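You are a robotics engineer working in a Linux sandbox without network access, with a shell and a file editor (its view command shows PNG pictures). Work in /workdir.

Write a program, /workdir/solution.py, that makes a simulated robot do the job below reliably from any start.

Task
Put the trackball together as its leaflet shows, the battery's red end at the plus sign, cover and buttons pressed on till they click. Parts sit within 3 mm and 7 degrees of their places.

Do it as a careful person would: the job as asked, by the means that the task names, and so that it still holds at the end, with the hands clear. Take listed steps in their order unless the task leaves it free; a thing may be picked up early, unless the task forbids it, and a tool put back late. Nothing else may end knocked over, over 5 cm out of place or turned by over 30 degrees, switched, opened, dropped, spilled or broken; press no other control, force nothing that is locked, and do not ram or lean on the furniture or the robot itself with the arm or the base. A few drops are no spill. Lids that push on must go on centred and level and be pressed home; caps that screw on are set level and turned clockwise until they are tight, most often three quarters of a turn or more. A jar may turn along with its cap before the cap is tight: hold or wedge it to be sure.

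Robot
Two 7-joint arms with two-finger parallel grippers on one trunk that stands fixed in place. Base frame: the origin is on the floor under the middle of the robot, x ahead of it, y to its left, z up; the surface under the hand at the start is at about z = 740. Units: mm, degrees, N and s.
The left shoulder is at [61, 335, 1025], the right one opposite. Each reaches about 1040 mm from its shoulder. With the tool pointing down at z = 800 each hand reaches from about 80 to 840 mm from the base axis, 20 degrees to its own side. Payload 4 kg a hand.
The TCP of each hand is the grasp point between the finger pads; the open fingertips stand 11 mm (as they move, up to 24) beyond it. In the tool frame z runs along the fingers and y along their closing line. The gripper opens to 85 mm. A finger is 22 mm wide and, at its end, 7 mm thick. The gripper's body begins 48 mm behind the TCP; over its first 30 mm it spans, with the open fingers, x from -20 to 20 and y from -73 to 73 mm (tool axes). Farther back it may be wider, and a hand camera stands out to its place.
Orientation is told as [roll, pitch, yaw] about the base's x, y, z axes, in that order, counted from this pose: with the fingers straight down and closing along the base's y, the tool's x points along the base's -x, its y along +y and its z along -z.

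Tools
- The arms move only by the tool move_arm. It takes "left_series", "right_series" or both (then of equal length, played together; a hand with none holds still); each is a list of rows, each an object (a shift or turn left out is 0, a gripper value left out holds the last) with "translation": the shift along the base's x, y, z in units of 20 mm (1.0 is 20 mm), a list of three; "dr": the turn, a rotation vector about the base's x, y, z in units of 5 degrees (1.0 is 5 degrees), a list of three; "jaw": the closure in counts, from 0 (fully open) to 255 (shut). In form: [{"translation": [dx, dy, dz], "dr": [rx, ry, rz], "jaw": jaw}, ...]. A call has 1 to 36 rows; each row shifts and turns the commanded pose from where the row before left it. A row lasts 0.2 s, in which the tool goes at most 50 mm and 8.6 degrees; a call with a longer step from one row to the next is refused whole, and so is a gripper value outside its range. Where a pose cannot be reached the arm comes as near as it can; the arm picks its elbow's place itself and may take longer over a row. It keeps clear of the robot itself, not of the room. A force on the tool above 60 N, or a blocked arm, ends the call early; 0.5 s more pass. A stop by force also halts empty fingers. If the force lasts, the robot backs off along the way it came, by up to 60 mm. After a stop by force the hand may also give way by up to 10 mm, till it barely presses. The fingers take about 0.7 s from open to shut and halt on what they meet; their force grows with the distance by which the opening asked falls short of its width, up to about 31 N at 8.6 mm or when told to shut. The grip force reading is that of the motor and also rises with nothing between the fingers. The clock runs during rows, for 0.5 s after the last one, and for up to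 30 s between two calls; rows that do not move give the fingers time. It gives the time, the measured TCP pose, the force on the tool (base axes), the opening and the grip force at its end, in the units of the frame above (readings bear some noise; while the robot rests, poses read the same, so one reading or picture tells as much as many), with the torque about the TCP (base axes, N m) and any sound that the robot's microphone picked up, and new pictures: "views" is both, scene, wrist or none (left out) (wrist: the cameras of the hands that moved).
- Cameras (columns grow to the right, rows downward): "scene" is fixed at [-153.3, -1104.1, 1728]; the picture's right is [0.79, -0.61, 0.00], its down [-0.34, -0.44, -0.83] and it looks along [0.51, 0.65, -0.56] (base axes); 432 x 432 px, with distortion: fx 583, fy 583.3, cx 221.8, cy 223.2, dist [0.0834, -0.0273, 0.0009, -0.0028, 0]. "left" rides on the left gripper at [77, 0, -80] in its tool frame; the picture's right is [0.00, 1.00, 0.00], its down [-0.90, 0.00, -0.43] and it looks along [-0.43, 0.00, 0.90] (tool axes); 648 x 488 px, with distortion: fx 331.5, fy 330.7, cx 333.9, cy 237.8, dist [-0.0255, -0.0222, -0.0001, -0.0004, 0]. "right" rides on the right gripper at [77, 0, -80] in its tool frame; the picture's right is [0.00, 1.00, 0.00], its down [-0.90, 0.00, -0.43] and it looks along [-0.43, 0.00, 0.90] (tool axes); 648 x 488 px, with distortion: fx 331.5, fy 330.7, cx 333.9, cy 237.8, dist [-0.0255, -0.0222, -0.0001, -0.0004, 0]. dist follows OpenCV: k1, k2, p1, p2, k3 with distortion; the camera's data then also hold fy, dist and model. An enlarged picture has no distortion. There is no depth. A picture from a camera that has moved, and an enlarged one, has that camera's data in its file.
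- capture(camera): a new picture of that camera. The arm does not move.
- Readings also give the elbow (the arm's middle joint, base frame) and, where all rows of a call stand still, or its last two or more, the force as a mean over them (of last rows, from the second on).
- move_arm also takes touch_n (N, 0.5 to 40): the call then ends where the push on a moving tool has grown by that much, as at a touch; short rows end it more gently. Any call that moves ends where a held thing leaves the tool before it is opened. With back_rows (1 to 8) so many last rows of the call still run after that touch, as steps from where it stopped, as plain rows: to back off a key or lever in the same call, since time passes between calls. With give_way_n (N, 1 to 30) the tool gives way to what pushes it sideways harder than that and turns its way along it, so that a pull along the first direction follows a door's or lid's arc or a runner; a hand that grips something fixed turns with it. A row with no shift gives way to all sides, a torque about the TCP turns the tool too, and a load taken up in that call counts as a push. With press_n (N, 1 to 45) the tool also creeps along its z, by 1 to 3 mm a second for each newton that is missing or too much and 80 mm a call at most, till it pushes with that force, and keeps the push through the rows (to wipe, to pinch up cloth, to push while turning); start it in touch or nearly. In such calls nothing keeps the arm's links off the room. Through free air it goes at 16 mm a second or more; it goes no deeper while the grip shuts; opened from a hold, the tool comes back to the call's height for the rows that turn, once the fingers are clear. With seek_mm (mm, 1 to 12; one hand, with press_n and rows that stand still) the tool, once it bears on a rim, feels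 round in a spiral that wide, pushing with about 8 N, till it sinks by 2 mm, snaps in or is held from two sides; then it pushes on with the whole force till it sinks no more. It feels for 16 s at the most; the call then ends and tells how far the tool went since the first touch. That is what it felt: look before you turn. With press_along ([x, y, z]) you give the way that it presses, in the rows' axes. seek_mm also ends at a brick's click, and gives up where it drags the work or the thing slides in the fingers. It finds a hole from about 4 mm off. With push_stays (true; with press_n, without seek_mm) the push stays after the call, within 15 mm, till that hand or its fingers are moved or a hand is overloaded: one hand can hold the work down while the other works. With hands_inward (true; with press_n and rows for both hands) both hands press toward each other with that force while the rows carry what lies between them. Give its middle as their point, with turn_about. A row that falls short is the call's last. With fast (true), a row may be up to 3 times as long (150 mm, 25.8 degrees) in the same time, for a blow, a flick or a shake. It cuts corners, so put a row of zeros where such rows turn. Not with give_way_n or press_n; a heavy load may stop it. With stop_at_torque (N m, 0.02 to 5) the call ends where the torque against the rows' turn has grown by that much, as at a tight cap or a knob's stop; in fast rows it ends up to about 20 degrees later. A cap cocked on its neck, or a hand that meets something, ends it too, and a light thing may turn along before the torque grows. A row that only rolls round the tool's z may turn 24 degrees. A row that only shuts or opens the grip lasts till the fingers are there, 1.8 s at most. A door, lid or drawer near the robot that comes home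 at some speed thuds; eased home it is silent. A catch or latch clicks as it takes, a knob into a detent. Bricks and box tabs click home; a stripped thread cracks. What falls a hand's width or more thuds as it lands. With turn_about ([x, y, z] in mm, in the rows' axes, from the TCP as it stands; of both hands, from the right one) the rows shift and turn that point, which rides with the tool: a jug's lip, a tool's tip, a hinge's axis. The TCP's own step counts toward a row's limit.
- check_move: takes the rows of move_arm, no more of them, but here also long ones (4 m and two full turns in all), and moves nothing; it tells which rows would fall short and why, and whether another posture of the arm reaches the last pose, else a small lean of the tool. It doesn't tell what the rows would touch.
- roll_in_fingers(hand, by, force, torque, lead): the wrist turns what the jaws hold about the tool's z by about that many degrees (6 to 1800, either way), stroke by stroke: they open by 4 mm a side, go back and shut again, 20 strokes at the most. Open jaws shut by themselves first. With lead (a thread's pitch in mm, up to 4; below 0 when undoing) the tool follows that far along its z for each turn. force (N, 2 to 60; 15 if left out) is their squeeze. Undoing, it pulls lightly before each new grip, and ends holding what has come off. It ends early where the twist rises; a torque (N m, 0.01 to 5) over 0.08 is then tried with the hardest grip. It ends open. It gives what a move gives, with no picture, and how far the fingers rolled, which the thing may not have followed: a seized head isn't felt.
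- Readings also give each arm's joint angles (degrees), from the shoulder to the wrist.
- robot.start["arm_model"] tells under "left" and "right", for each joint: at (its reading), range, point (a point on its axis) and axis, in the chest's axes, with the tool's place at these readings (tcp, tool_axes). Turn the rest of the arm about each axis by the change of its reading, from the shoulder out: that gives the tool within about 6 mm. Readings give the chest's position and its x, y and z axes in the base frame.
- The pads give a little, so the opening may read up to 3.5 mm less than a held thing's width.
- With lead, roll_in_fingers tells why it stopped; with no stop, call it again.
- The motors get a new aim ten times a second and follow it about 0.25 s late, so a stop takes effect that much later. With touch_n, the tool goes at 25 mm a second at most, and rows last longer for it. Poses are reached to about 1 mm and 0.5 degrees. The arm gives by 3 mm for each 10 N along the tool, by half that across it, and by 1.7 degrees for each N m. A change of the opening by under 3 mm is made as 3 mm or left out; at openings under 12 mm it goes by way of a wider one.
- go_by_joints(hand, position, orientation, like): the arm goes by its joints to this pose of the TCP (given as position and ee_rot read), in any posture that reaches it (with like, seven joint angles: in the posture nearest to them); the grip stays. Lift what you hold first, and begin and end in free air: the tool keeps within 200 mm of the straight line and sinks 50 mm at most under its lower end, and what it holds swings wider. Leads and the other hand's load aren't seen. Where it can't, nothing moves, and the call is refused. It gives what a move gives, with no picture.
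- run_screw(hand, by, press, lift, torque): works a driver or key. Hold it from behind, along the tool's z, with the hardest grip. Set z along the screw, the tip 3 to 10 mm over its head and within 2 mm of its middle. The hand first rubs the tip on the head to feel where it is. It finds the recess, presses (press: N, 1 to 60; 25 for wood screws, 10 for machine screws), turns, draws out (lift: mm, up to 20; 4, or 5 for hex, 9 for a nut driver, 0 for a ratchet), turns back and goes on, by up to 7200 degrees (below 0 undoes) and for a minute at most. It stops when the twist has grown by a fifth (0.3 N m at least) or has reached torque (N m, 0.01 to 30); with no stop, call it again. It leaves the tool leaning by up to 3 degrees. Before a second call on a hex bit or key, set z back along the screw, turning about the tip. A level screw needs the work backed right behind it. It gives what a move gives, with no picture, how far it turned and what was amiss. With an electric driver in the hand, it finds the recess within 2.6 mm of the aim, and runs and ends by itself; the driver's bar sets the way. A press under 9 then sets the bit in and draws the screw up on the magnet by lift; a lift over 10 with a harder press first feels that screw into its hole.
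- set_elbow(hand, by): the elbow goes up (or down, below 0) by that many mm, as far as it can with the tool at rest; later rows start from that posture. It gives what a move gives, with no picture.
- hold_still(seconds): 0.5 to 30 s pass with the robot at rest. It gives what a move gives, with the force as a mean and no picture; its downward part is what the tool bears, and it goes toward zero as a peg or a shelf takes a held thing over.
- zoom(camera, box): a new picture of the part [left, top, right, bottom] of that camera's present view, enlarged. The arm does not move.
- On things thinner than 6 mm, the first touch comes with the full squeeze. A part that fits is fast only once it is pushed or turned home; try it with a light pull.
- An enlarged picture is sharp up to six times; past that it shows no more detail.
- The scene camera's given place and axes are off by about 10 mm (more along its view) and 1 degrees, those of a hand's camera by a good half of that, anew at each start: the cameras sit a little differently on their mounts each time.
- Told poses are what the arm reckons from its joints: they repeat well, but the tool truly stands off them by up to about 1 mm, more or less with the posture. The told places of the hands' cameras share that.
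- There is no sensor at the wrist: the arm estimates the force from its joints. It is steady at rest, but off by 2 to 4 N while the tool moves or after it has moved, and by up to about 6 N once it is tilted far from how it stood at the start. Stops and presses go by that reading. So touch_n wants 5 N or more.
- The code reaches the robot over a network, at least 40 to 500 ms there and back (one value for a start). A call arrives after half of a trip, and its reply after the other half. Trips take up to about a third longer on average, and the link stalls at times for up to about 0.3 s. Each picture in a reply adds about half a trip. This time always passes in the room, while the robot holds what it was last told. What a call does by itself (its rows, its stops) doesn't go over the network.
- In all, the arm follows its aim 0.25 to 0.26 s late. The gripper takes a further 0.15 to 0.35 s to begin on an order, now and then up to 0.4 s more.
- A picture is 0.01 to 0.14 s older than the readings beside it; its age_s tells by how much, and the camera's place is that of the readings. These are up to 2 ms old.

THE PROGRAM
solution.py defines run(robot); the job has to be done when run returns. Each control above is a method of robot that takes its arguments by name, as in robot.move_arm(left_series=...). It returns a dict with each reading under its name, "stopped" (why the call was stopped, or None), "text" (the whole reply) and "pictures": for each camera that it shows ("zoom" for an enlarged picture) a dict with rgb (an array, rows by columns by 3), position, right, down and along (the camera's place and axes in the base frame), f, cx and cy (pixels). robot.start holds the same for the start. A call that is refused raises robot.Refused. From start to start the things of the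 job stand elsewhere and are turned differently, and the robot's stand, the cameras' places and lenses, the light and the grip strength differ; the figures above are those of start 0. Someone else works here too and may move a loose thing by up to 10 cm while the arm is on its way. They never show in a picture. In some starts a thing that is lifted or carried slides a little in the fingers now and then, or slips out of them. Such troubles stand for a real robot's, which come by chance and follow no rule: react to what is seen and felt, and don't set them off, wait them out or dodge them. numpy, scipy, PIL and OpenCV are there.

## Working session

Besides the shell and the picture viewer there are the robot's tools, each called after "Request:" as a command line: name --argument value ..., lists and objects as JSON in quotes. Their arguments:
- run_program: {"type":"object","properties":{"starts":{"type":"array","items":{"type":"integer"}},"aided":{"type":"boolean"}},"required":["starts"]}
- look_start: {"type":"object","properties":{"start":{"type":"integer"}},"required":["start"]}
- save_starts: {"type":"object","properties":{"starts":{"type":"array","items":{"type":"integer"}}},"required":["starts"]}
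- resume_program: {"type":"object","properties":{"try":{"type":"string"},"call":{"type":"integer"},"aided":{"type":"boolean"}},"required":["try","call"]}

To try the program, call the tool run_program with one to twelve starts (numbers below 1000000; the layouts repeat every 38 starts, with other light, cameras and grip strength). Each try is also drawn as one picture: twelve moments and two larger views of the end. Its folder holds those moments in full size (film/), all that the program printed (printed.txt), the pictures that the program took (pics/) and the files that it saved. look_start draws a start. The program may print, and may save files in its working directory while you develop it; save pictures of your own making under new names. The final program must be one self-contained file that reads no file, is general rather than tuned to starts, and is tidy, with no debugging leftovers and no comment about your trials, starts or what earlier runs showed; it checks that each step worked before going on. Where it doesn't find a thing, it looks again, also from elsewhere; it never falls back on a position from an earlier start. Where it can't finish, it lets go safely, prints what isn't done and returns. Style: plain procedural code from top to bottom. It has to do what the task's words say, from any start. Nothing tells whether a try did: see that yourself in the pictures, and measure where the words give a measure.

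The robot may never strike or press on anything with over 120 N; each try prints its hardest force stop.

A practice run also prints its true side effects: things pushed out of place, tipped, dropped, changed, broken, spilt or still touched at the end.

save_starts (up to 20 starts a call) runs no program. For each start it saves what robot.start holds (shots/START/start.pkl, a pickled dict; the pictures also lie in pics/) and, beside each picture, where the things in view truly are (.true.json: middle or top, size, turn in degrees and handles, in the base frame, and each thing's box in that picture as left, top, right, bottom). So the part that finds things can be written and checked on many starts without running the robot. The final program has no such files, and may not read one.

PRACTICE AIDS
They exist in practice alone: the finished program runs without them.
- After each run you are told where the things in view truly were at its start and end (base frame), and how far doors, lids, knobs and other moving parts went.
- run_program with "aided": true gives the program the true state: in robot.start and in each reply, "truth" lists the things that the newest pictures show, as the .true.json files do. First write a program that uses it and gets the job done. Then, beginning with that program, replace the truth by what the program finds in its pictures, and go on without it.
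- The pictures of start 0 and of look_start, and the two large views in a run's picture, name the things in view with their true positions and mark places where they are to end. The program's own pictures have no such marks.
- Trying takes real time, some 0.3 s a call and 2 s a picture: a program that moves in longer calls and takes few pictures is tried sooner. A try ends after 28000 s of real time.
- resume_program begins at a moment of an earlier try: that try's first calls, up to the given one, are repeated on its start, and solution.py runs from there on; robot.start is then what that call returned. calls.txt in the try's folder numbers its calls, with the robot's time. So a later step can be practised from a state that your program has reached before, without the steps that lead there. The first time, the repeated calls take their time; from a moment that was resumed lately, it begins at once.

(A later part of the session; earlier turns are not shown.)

```bash
cd /workdir/dev && cat a_geom.py b_shapes.py
```

```text
import functools
import itertools
import math

import cv2
import numpy as np
from scipy.spatial import ConvexHull
from scipy.spatial.transform import Rotation

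# ---------------------------------------------------------------------------
# Poses are 4 x 4 matrices, in mm and degrees.
# ---------------------------------------------------------------------------


def shift(x=0.0, y=0.0, z=0.0):
    pose = np.eye(4)
    pose[:3, 3] = x, y, z
    return pose


def turn(x=0.0, y=0.0, z=0.0):
    """A pose that only turns, by this rotation vector."""
    pose = np.eye(4)
    pose[:3, :3] = Rotation.from_rotvec([x, y, z], degrees=True).as_matrix()
    return pose


def nudge(pose, step):
    """Shifts a pose by step[:3] and turns it about its own origin by step[3:], in its parent's axes."""
    out = turn(*step[3:]) @ pose
    out[:3, 3] = pose[:3, 3] + step[:3]
    return out


def inverse(pose):
    return np.linalg.inv(pose)


def apply(pose, points):
    return np.asarray(points, float) @ pose[:3, :3].T + pose[:3, 3]


def step_between(start, end):
    """The step for which nudge(start, step) is end."""
    spin = Rotation.from_matrix(end[:3, :3] @ start[:3, :3].T).as_rotvec(degrees=True)
    return np.r_[end[:3, 3] - start[:3, 3], spin]


def heading(pose):
    return math.degrees(math.atan2(pose[1, 0], pose[0, 0]))


def norm(vector):
    return float(np.linalg.norm(vector))


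def unit(vectors):
    return vectors / (np.linalg.norm(vectors, axis=-1, keepdims=True) + 1e-12)


# ---------------------------------------------------------------------------
# Shapes: convex solids, and points along their edges to look for in pictures.
# ---------------------------------------------------------------------------


def rounded(length, width, radius=0.0, x=0.0, y=0.0, steps=6):
    """The corners of a rectangle with rounded corners."""
    corners = []
    for quarter, (sx, sy) in enumerate([(1, 1), (-1, 1), (-1, -1), (1, -1)]):
        for angle in np.radians(90 * quarter + np.linspace(0, 90, steps + 1 if radius else 1)):
            corners.append([x + sx * (length / 2 - radius) + radius * math.cos(angle),
                            y + sy * (width / 2 - radius) + radius * math.sin(angle)])
    return np.array(corners)


def circle(radius, x=0.0, y=0.0, steps=36):
    angles = np.arange(steps) * 2 * math.pi / steps
    return np.c_[x + radius * np.cos(angles), y + radius * np.sin(angles)]


def layers(*outlines):
    """Stacks (outline, height) pairs into a cloud of corners."""
    return np.vstack([np.c_[outline, np.full(len(outline), z)] for outline, z in outlines])


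def box(x0, x1, y0, y1, z0, z1):
    return np.array([[x, y, z] for x in (x0, x1) for y in (y0, y1) for z in (z0, z1)], float)


def edge_points(a, b, face1, face2, spacing):
    count = max(1, round(norm(b - a) / spacing))
    return [np.r_[a + (b - a) * (k + 0.5) / count, unit(b - a), face1, face2] for k in range(count)]


def solid(corners, tone=None, spacing=2.0):
    """The convex hull of the corners. With a tone, its outline is looked for in pictures."""
    hull = ConvexHull(corners)
    edges = []
    for face, neighbours in enumerate(hull.neighbors if tone else []):
        for k, other in enumerate(neighbours):
            normal, other_normal = hull.equations[face, :3], hull.equations[other, :3]
            if other > face and normal @ other_normal < 0.99999:
                a, b = corners[np.delete(hull.simplices[face], k)]
                edges += edge_points(a, b, normal, other_normal, spacing)
    return {"corners": corners[hull.vertices], "planes": np.unique(hull.equations.round(5), axis=0),
            "edges": np.reshape(edges, (-1, 12)), "tone": tone}


def marking(outline, z, tone, spacing=1.5, hole=False):
    """The border of a flat patch that faces up, or of a hole in one; the outline runs anticlockwise."""
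    corners = layers((outline, z))
    up = np.array([0.0, 0.0, 1.0])
    edges = []
    for a, b in zip(corners, np.roll(corners, -1, axis=0)):
        outward = unit(np.cross(b - a, up)) * (-1 if hole else 1)
        edges += edge_points(a, b, up, unit(0.01 * outward - up), spacing)
    return {"edges": np.array(edges), "tone": tone}


def placed(pieces, pose):
    """The pieces of a shape, carried to a pose."""
    out, back = [], inverse(pose)
    for piece in pieces:
        edges = (piece["edges"].reshape(-1, 3) @ pose[:3, :3].T).reshape(-1, 12)
        edges[:, :3] += pose[:3, 3]
        out.append({"edges": edges, "tone": piece["tone"]})
        if "planes" in piece:
            out[-1].update(corners=apply(pose, piece["corners"]), planes=piece["planes"] @ back)
    return out


def solids_of(pieces):
    return [piece for piece in pieces if "planes" in piece]


def rays_hit(pieces, starts, ends, margin=0.0):
    """Which of the segments pass through one of the solids, grown by the margin."""
    starts, ends = np.broadcast_arrays(starts, ends)
    hit = np.zeros(len(starts), bool)
    for piece in solids_of(pieces):
        normals, offsets = piece["planes"][:, :3], piece["planes"][:, 3] - margin
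        a, b = starts @ normals.T + offsets, ends @ normals.T + offsets
        crossing = a / np.where(abs(a - b) < 1e-9, 1e-9, a - b)
        enter = np.where(a > 0, np.where(b > 0, 2.0, crossing), 0.0).max(axis=1, initial=0.0)
        leave = np.where((a <= 0) & (b > 0), crossing, 1.0).min(axis=1, initial=1.0)
        hit |= enter < leave
    return hit


# ---------------------------------------------------------------------------
# The trackball's parts and the gripper. A part's frame lies in the middle of
# its underside, x along its length; that of battery and ball lies in their centre.
# ---------------------------------------------------------------------------

TABLE = 740.0
BAY, WELL = -43.0, 26.15  # where the battery bay and the ball's well lie along the base's y


def base_shape():
    a, b = 4.65, 1.12
    cross = np.array([[a, -b], [a, b], [b, b], [b, a], [-b, a], [-b, b], [-a, b], [-a, -b], [-b, -b], [-b, -a], [b, -a], [b, -b]])
    plate = rounded(127, 135, 15)
    pieces = [solid(layers((plate, 1.2), (plate, 9), (rounded(125, 133, 14), 10)), "grey", 4.0),
              marking(cross + [46.4, -42.4], 10.1, "light", 1.3), marking(rounded(4.5, 24.9, 0, 30.5, BAY), 27, "red", 2.5)]
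    for side in (1, -1):
        pin, point = circle(2, 17.05 * side, WELL, 10), circle(0.75, 17.05 * side, WELL, 10)
        pieces += [solid(layers((pin, 10), (pin, 15.6), (point, 17.8)), "light", 2.5),
                   solid(box(26 * side, 33 * side, BAY - 12.5, BAY + 12.5, 10, 26.9)),
                   solid(box(41.7 * side, 52.7 * side, 6.3, 38.3, 10, 20))]
        pieces += [solid(box(18 * side, 22 * side, BAY + 8 * k, BAY + 12 * k, 10, 20)) for k in (1, -1)]
    for angle in (45, 135, 225, 315):
        pieces += [solid(apply(shift(y=WELL) @ turn(z=angle), box(inner, 31, -4, 4, 10, top)))
                   for inner, top in ((22, 21), (27, 29))]
    return pieces


def sensor_shape():
    return [solid(box(-21.85, 21.85, -11.9, 11.9, 0.3, 1.8), "green"), solid(box(-9, 9, -11.9, 11.9, 1.8, 10), "dark"),
            marking(circle(3, steps=12), 10, "red"),
            *[marking(circle(2.75, x, 0, 12), 1.8, "green", hole=True) for x in (17, -17)]]


def battery_shape():
    return [solid(layers((circle(7.1, steps=32), start), (circle(7.1, steps=32), end))[:, [2, 0, 1]], tone)
            for start, end, tone in ((-24.9, 11, "blue"), (11, 23.2, "red"))]


def cup_shape():
    wall = circle(26.15, steps=48)
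    return [solid(layers((wall, 0), (wall, 15.5), (circle(25.65, steps=48), 16)), "white", 4.0),
            marking(circle(23), 16, "light", 4.0, hole=True),
            *placed([marking(circle(14), 0, "white", 4.0, hole=True)], turn(x=180))]


def cover_shape():
    rim = rounded(77.7, 37.5, 8)
    return [solid(layers((rim, 19), (rim, 22), (rounded(73.7, 33.5, 6), 24)), "green", 2.5),
            solid(box(-36.5, 36.5, -16.75, 16.75, 0, 19), "green", 2.5)]


def button_shape():
    rim, face = rounded(51.3, 19.5, 5), rounded(48.3, 16.5, 3.5)
    return [solid(layers((face, 10), (rim, 11.5), (rim, 20.5), (face, 22)), "orange"),
            solid(box(-13, 13, -2, 2, 0, 10), "dark")]


def ball_shape():
    k = np.arange(400) + 0.5
    height, around = 1 - 2 * k / len(k), k * math.pi * (3 - math.sqrt(5))
    across = np.sqrt(1 - height ** 2)
    return [solid(21.6 * np.c_[across * np.cos(around), across * np.sin(around), height], "red", 6.0)]


def leaflet_shape():
    """The leaflet and its prop, with room to spare at the sides; its frame lies in the middle of its foot."""
    return [solid(np.vstack([box(0, 193, -240, 240, -1, 0), box(153, 160, -240, 240, 264, 265)]))]


SHAPES = {"base": base_shape(), "sensor": sensor_shape(), "battery": battery_shape(), "cup": cup_shape(),
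          "cover": cover_shape(), "button": button_shape(), "ball": ball_shape(), "leaflet": leaflet_shape()}
CRADLE = [solid(box(-20, 20, -16, 16, -11, -3))]  # what a raised battery lies in, in the battery's frame

# Where each kind of part belongs in the base's frame, and in how many turns about its own z it is the same.
SEATS = {"sensor": [shift(0, WELL, 10)], "battery": [shift(0, BAY, 17)], "cup": [shift(0, WELL, 21)],
         "cover": [shift(0, BAY, 11)], "button": [shift(x, 22.3, 12) @ turn(z=90) for x in (47.1, -47.1)],
         "ball": [shift(0, WELL, 42)]}
SYMMETRY = {"sensor": 2, "battery": 1, "cup": 24, "cover": 2, "button": 2, "ball": 24}


def fingertip(width):
    """How far the fingertips stand beyond the TCP at this opening."""
    return math.sqrt(57.5 ** 2 - (width / 2 - 5.7) ** 2) - 33


@functools.lru_cache(maxsize=None)
def visible_pads(width):
    """The finger pads as the camera sees them, and the links that hide their rear ends."""
    tip, inner = fingertip(width), width / 2
    outline = rounded(21.6, 75, 4.5, 0, tip - 37.2, 3)
    outline[:, 1] = np.maximum(outline[:, 1], tip - 37.2)
    pad = layers((outline, inner + 0.1), (outline, inner + 6.8))[:, [0, 2, 1]]
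    links = [solid(box(-8, 8, inner + 7, inner + 14, tip - 60, tip - 8) * [1, side, 1]) for side in (1, -1)]
    return [solid(pad * [1, side, 1], "dark") for side in (1, -1)], links + [solid(box(-20, 20, -70, 70, -90, tip - 38))]


@functools.lru_cache(maxsize=None)
def finger_shape(width):
    """Pads, their links and the palm, in the tool's frame."""
    tip, inner = fingertip(width), width / 2
    knuckle = box(-14, 14, inner + 2, inner + 32, tip - 48, tip - 38)
    crank = 0.68 - 0.8 * width / 85
    span, level = 37.6 + 31.7 * math.cos(crank), 31.7 * math.sin(crank) - 83.5
    finger = [(box(-11, 11, inner, inner + 7.5, tip - 37.5, tip), 2.0),
              (np.vstack([box(-7.5, 7.5, inner + 6, inner + 13.5, tip - 20, tip - 6.5), knuckle]), 3.0),
              (np.vstack([knuckle, box(-14, 14, 0, span, level - 8, level + 6), box(-20, 20, 0, 36, -78, -48)]), 8.0)]
    return [solid(corners * [1, side, 1], "dark", spacing) for corners, spacing in finger for side in (1, -1)]


@functools.lru_cache(maxsize=None)
def hand_shape(width):
    """The fingers, with the gripper's body, its camera and the wrist."""
    body = [box(-54, 40, -45, 45, -130, -78), box(66, 100, -22, 22, -125, -81), box(-47, 84, -47, 47, -330, -125)]
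    return finger_shape(width) + [solid(corners, "dark", 15.0) for corners in body]
```

```bash
cd /workdir/dev && cat c_see.py d_move.py
```

```text
# ---------------------------------------------------------------------------
# Pictures, and fitting shapes to the edges in them
# ---------------------------------------------------------------------------

CAMERA_ON_TOOL = shift(77, 0, -80) @ turn(y=-25.5) @ turn(z=90)

# For each tone: two ways to weigh log red, green and blue, of which one falls by about 1 or more
# on the way out of a thing of that colour.
TONES = {"dark": [[-2.4, -2.4, 0.8]] * 2, "light": [[1.2, 1.2, 1.6]] * 2, "white": [[-8, 0, 10], [0, 0, 2]],
         "red": [[4, -4, 0]] * 2, "orange": [[5, -2.5, -2.5], [6, -8, 2]], "green": [[-6.7, 6.7, 0]] * 2,
         "blue": [[-3.3, 0, 3.3]] * 2, "grey": [[-4, -1, 4.5]] * 2}
STILL_COLOURED = {"red": 4.0, "orange": 5.3, "green": 1.5, "blue": 0.4}  # above this level the colour has not ended


def log_light(colours):
    """The logarithm of pixel values, with the highlights, which the camera squeezes, drawn out again."""
    return np.log(colours + 130 * (np.maximum(colours - 170, 0) / 85) ** 2.3 + 8)


def make_view(picture, hand, width):
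    """A hand camera's picture, with the told poses of camera and tool and the opening of the fingers."""
    camera = np.eye(4)
    axes = np.array([picture["right"], picture["down"], picture["along"]], float).T
    camera[:3, :3] = Rotation.from_matrix(axes).as_matrix()
    camera[:3, 3] = picture["position"]
    return {"hand": hand, "rgb": np.ascontiguousarray(picture["rgb"]), "width": width,
            "tool": camera @ inverse(CAMERA_ON_TOOL),
            "focal": np.array([picture["f"], picture.get("fy", picture["f"])], float),
            "centre": np.array([picture["cx"], picture["cy"]], float),
            "dist": np.array(picture.get("dist", np.zeros(5)), float)}


def camera_pose(view, mounts):
    return view["tool"] @ nudge(CAMERA_ON_TOOL, mounts[view["hand"]])


def project(view, points):
    """Pixels of points that are given in the camera's frame."""
    flat = np.clip(points[..., :2] / np.maximum(points[..., 2:], 1.0), -1.4, 1.4)
    x, y = flat[..., 0], flat[..., 1]
    k1, k2, p1, p2, k3 = view["dist"]
    r2 = x * x + y * y
    gain = 1 + r2 * (k1 + r2 * (k2 + r2 * k3))
    bent = np.stack([x * gain + 2 * p1 * x * y + p2 * (r2 + 2 * x * x),
                     y * gain + 2 * p2 * x * y + p1 * (r2 + 2 * y * y)], axis=-1)
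    return bent * view["focal"] + view["centre"]


def in_picture(view, pixels, border=2.0):
    height, width = view["rgb"].shape[:2]
    return ((pixels >= border) & (pixels <= [width - 1 - border, height - 1 - border])).all(axis=-1)


def sample(image, pixels):
    """The image's values at a two-dimensional array of pixels."""
    pixels = pixels.astype(np.float32)
    return cv2.remap(image, pixels[..., 0], pixels[..., 1], cv2.INTER_LINEAR, borderMode=cv2.BORDER_REPLICATE)


def outline_in_view(view, camera, pieces, pose, blockers):
    """The points of a thing's outline that a view shows: place, pixel, outward normal, px per mm and tone."""
    eye = apply(inverse(pose), camera[:3, 3])
    to_camera = inverse(camera) @ pose
    edges, tones, on_solid = [np.zeros((0, 12))], [], []
    for piece in pieces:
        towards = eye - piece["edges"][:, :3]
        facing = [(piece["edges"][:, k:k + 3] * towards).sum(axis=1) > 0 for k in (6, 9)]
        edges.append(piece["edges"][facing[0] != facing[1] if "planes" in piece else facing[0]])
        tones += [piece["tone"]] * len(edges[-1])
        on_solid += ["planes" in piece] * len(edges[-1])
    edges, tones, on_solid = np.vstack(edges), np.array(tones, str), np.array(on_solid, bool)
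    points, towards = edges[:, :3], unit(eye - edges[:, :3])
    outward = unit(np.cross(edges[:, 3:6], towards))
    outward *= np.sign((outward * (edges[:, 6:9] + edges[:, 9:12])).sum(axis=1))[:, None]
    local = apply(to_camera, points)
    pixels = project(view, local)
    along = project(view, apply(to_camera, points + 0.1 * edges[:, 3:6])) - pixels
    normals = unit(np.c_[along[:, 1], -along[:, 0]])
    normals *= np.sign(((project(view, apply(to_camera, points + outward)) - pixels) * normals).sum(axis=1))[:, None]
    scale = view["focal"][0] / np.maximum(local[:, 2], 1.0)
    keep = in_picture(view, pixels, 4.0) & (local[:, 2] > 30) & (np.linalg.norm(along, axis=1) > 0.03 * scale)
    beside = points + 0.5 * outward
    for piece in solids_of(pieces):
        same = (on_solid & (tones == piece["tone"]))[keep, None]
        keep[keep] = ~rays_hit([piece], (beside + towards * 0.6)[keep] - 80 * same * towards[keep], eye, -0.1)
    keep[keep] = ~rays_hit(blockers, apply(pose, points + 2.0 * towards)[keep], camera[:3, 3], 0.7)
    return {"points": points[keep], "pixels": pixels[keep], "normals": normals[keep], "scale": scale[keep],
            "tones": tones[keep]}


def find_edges(view, outline, reach):
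    """Looks along each outline normal, up to reach mm, for the step in its tone.

    Gives offsets (px), weights, and whether there is light enough to see an edge.
    """
    count = len(outline["pixels"])
    if not count:
        return np.zeros(0), np.zeros(0), np.zeros(0, bool)
    if "smooth" not in view:
        view["smooth"] = cv2.GaussianBlur(view["rgb"].astype(np.float32), (0, 0), 0.7)
    half = 12
    spacing = np.maximum(reach * outline["scale"] / half, 0.45)
    along = np.arange(-half - 4, half + 5) * spacing[:, None]
    normals = outline["normals"]
    line = outline["pixels"][:, None] + along[..., None] * normals[:, None]
    tangent = (np.c_[-normals[:, 1], normals[:, 0]] * np.clip(0.3 * outline["scale"], 0.5, 2.0)[:, None])[:, None]
    colours = np.mean([sample(view["smooth"], line + k * tangent) for k in (-2, -1, 0, 1, 2)], axis=0)
    level = np.einsum("nkc,nwc->nkw", log_light(colours), np.array([TONES[tone] for tone in outline["tones"]]))
    before, beyond = (level[:, :-8] + level[:, 1:-7] + level[:, 2:-6]) / 3, (level[:, 6:-2] + level[:, 7:-1] + level[:, 8:]) / 3
    ended = level[:, 8:, :1] < np.array([STILL_COLOURED.get(tone, np.inf) for tone in outline["tones"]])[:, None, None]
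    drop = (before - beyond) * ended
    merit = (np.minimum(drop, 4) + 0.8 * (level[:, 3:-5] - level[:, 5:-3]) * ended).max(axis=2)
    distance = abs(along[:, 4:-4]) / np.maximum(reach * outline["scale"], 2.0)[:, None]
    best = np.argmax(np.where(distance <= 1, merit * (1 - 0.3 * distance ** 2), -9), axis=1)
    rows = np.arange(count)
    # The edge lies where the light is half way between those of its two sides.
    window = colours[rows[:, None], best[:, None] + np.arange(9)] ** 2.2
    inside, outside = window[:, :2].mean(axis=1), window[:, -2:].mean(axis=1)
    contrast = inside - outside
    share = ((window - outside[:, None]) * contrast[:, None]).sum(axis=2) / ((contrast ** 2).sum(axis=1) + 1e-6)[:, None]
    offsets = (best - half + np.clip(share, 0, 1).sum(axis=1) - 4.5) * spacing
    return offsets, np.clip(drop[rows, best].max(axis=1) - 0.6, 0, 1), colours[:, half:-half].max(axis=(1, 2)) > 25


def fit(terms, start, sigma, reaches):
    """Finds the parameters that lay outlines onto the edges in pictures.

    A term is (view, pieces, poses, blockers), where poses(parameters) gives the camera's and the thing's pose.
    Gives the parameters, and for each term the number of outline points in view and of those that lie on an edge.
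    """
    start, sigma = np.array(start, float), np.array(sigma, float)
    params, counts = start.copy(), []
    for reach in reaches:
        slopes, misses, weights, lights, scales = [], [], [], [], []
        for view, pieces, poses, blockers in terms:
            camera, pose = poses(params)
            outline = outline_in_view(view, camera, pieces, pose, blockers)
            offsets, found, lit = find_edges(view, outline, reach)
            columns = []
            for delta in np.eye(len(params)) * 0.01:
                camera, pose = poses(params + delta)
                moved = project(view, apply(inverse(camera) @ pose, outline["points"])) - outline["pixels"]
                columns.append((moved * outline["normals"]).sum(axis=1) / outline["scale"] / 0.01)
            slopes.append(np.array(columns).T * sigma)
            misses.append(offsets / outline["scale"])
            weights.append(found)
            scales.append(outline["scale"])
            lights.append(lit)
        slopes, misses, weights, scales = np.vstack(slopes), *map(np.concatenate, (misses, weights, scales))
        noise = np.maximum(0.15 + 0.35 / scales, 0.2 * reach)
        step = np.zeros(len(params))
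        for slack in (4.0, 2.5, 1.5, 1.0, 1.0):
            trust = weights / (1 + ((misses - slopes @ step) / (slack * noise)) ** 2) ** 2 / (2 * noise) ** 2
            stiffness = slopes.T @ (slopes * trust[:, None]) + np.eye(len(params))
            step = np.linalg.solve(stiffness, slopes.T @ (trust * misses) - (params - start) / sigma)
        params = params + step * sigma
        on_edge = (weights > 0.2) & (abs(misses - slopes @ step) < 2 * noise)
        parts = np.split(on_edge, np.cumsum([len(lit) for lit in lights])[:-1])
        counts = [(int((part | lit).sum()), int(part.sum())) for part, lit in zip(parts, lights)]
    return params, np.array(counts)


# ---------------------------------------------------------------------------
# Moving the arms
# ---------------------------------------------------------------------------

SIDE = {"left": 1, "right": -1}
DOWN = turn(y=180)


def tool_at(x, y, z, yaw=0.0, pitch=0.0, roll=0.0):
    return shift(x, y, z) @ turn(z=yaw) @ turn(y=pitch) @ turn(x=roll) @ DOWN


def angles_of(tool):
    """Yaw, pitch and roll of a tool pose."""
    return Rotation.from_matrix((tool @ DOWN)[:3, :3]).as_euler("ZYX", degrees=True)


def raised(pose, by):
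    return shift(z=by) @ pose


def wrapped(angle):
    return (angle + 180) % 360 - 180


def postures(hand, tools):
    """Joint angles for a stack of tool poses with the elbow up, and the wrist's distance from the shoulder."""
    side = SIDE[hand]
    span = tools[:, :3, 3] - 309.5 * tools[:, :3, 2] - [60, 330 * side, 1025]
    stretch = np.linalg.norm(span, axis=1, keepdims=True)
    line = span / stretch
    forward = np.minimum((421 ** 2 - 314.5 ** 2 + stretch ** 2) / (2 * stretch), 420.9)
    elbow = forward * line + np.sqrt(421 ** 2 - forward ** 2) * unit([0, 0, 1] - line * line[:, 2:])
    upper, lower, pointing = unit(elbow), unit(span - elbow), tools[:, :3, 2]
    elbow_axis, wrist_axis = unit(np.cross([0, 0, 1], line)), unit(np.cross(lower, pointing))

    def angle(a, b, axis):
        return np.degrees(np.arctan2((np.cross(a, b) * axis).sum(axis=1), (a * b).sum(axis=1)))

    joints = np.c_[-side * np.degrees(np.arctan2(line[:, 1], line[:, 0])), np.degrees(np.arccos(upper[:, 2])),
                   np.zeros(len(tools)), angle(upper, lower, elbow_axis), side * angle(elbow_axis, wrist_axis, lower),
                   angle(lower, pointing, wrist_axis), side * angle(wrist_axis, -tools[:, :3, 1], pointing)]
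    return joints, stretch[:, 0]


def strain(hand, tools):
    """How near each tool pose is to the arm's limits: 0 is at ease, over 1 is out of reach."""
    joints, stretch = postures(hand, np.asarray(tools))
    return np.max([np.zeros(len(joints)), (stretch - 700) / 30, (abs(joints[:, 6]) - 150) / 20,
                   (joints[:, 5] - 100) / 13, (30 - joints[:, 5]) / 16, (joints[:, 3] - 125) / 15,
                   (abs(joints[:, 4]) - 120) / 40], axis=0)


def path_between(start, end, laps=0, stride=40.0):
    """Tool poses on the straight way between two, with this many extra turns about the upright."""
    first, last = np.r_[start[:3, 3], angles_of(start)], np.r_[end[:3, 3], angles_of(end)]
    change = last - first
    change[3] = wrapped(change[3]) + 360 * laps
    count = max(1, math.ceil(max(norm(change[:3]) / stride, abs(change[3:]).sum() / 8.0)))
    return [tool_at(*(first + change * (k + 1) / count)) for k in range(count)]


def drawn_in(hand, tool):
    """The pose, drawn toward the shoulder as far as it lies out of reach."""
    span = tool[:3, 3] - 309.5 * tool[:3, 2] - [60, 330 * SIDE[hand], 1025]
    excess = max(0.0, norm(span[:2]) - math.sqrt(max(730 ** 2 - span[2] ** 2, 0)))
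    return shift(*(-unit(span[:2]) * excess)) @ tool


def way_round(hand, start, end, last_joint, stride):
    """The path between two tool poses on which the wrist neither winds up nor straightens; if need be, by way of upright."""
    options = []
    for laps, upright in itertools.product((0, 1, -1), (False, True)):
        first, last = [tool_at(*pose[:3, 3], angles_of(pose)[0]) if upright else pose for pose in (start, end)]
        path = path_between(start, first) * upright + path_between(first, last, laps, stride) + path_between(last, end) * upright
        path = [drawn_in(hand, tool) for tool in path]
        joints = postures(hand, np.array(path))[0]
        wound = abs(np.unwrap(np.r_[last_joint, joints[:, 6]], period=360)[-1]) - 176
        straightened = min(joints[0, 5], joints[-1, 5], 30) - 3 - joints[:, 5].min()
        options.append((max(wound, 0) + max(straightened, 0), len(path), path))
    return min(options, key=lambda option: option[:2])[2]


def command(job, name, **arguments):
    """Calls one of the robot's controls and keeps its readings."""
    reply = getattr(job["robot"], name)(**arguments)
    job["readings"].update({key: value for key, value in reply.items() if key != "pictures"})
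    job["clicks"] += any(sound in str(reply.get("heard")) for sound in ("snap", "click"))
    note_reply(job, name, arguments, reply)
    return reply


def read_tool(job, hand):
    roll, pitch, yaw = job["readings"][hand + "_ee_rot"]
    return tool_at(*job["readings"][hand + "_position"], yaw, pitch, roll)


def tool_pose(job, hand):
    """Where the tool is, in the frame in which its camera's last picture was told."""
    return nudge(read_tool(job, hand), job["offsets"][hand])


def opening(job, hand):
    return float(job["readings"][hand + "_grip_width"])


def jaw_counts(width):
    return int(round(np.interp(width, [0, 8.8, 18.4, 31.2, 45.1, 58.3, 72.5, 85.2], [255, 230, 200, 160, 120, 80, 40, 0])))


def follow(job, hand, path, width=None, **options):
    """Takes the tool through a list of poses. Gives the last reply; its "stopped" tells of an early end."""
    rows = []
    for start, end in zip([tool_pose(job, hand)] + path, path):
        step = step_between(start, end)
        rows.append({"translation": (step[:3] / 20).tolist(), "dr": (step[3:] / 5).tolist()})
        if width is not None:
            rows[-1]["jaw"] = jaw_counts(width)
    for first in range(0, len(rows), 36):
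        reply = command(job, "move_arm", **{hand + "_series": rows[first:first + 36]}, **options)
        if reply["stopped"] or norm(step_between(path[:first + 36][-1], tool_pose(job, hand))) > 8:
            break
    return reply


def move_to(job, hand, tool, stride=25.0, width=None, **options):
    return follow(job, hand, path_between(tool_pose(job, hand), tool, 0, stride), width, **options)


def set_fingers(job, hand, width):
    return command(job, "move_arm", **{hand + "_series": [{"jaw": jaw_counts(width)}, {}]})


def look(job, hand, target=None, radius=60.0):
    """A picture from a hand's camera: all of its view, or enlarged around a point."""
    if target is None:
        picture = command(job, "capture", camera=hand)["pictures"][hand]
    else:
        whole = make_view(job["robot"].start["pictures"][hand], hand, 0.0)
        whole["tool"] = tool_pose(job, hand)
        local = apply(inverse(camera_pose(whole, job["mounts"])), target)
        size = np.array(whole["rgb"].shape[1::-1], float)
        half = size * np.clip(radius * whole["focal"][0] / max(local[2], 50) / size[1], 0.1, 0.5)
        middle = np.clip(project(whole, local), half, size - half)
        window = [int(edge) for edge in np.r_[middle - half, middle + half]]
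        picture = command(job, "zoom", camera=hand, box=window)["pictures"]["zoom"]
    view = make_view(picture, hand, opening(job, hand))
    view["tool"][:3, 3] -= job["biases"][hand]
    job["offsets"][hand] = step_between(read_tool(job, hand), view["tool"])
    note_view(job, view)
    return view


def aimed_at(target, distance, yaw, pitch):
    """The tool pose from which the camera looks straight at a point."""
    tool = tool_at(0, 0, 0, yaw, pitch)
    camera = tool @ CAMERA_ON_TOOL
    return shift(*(target - distance * camera[:3, 2] - camera[:3, 3])) @ tool
```

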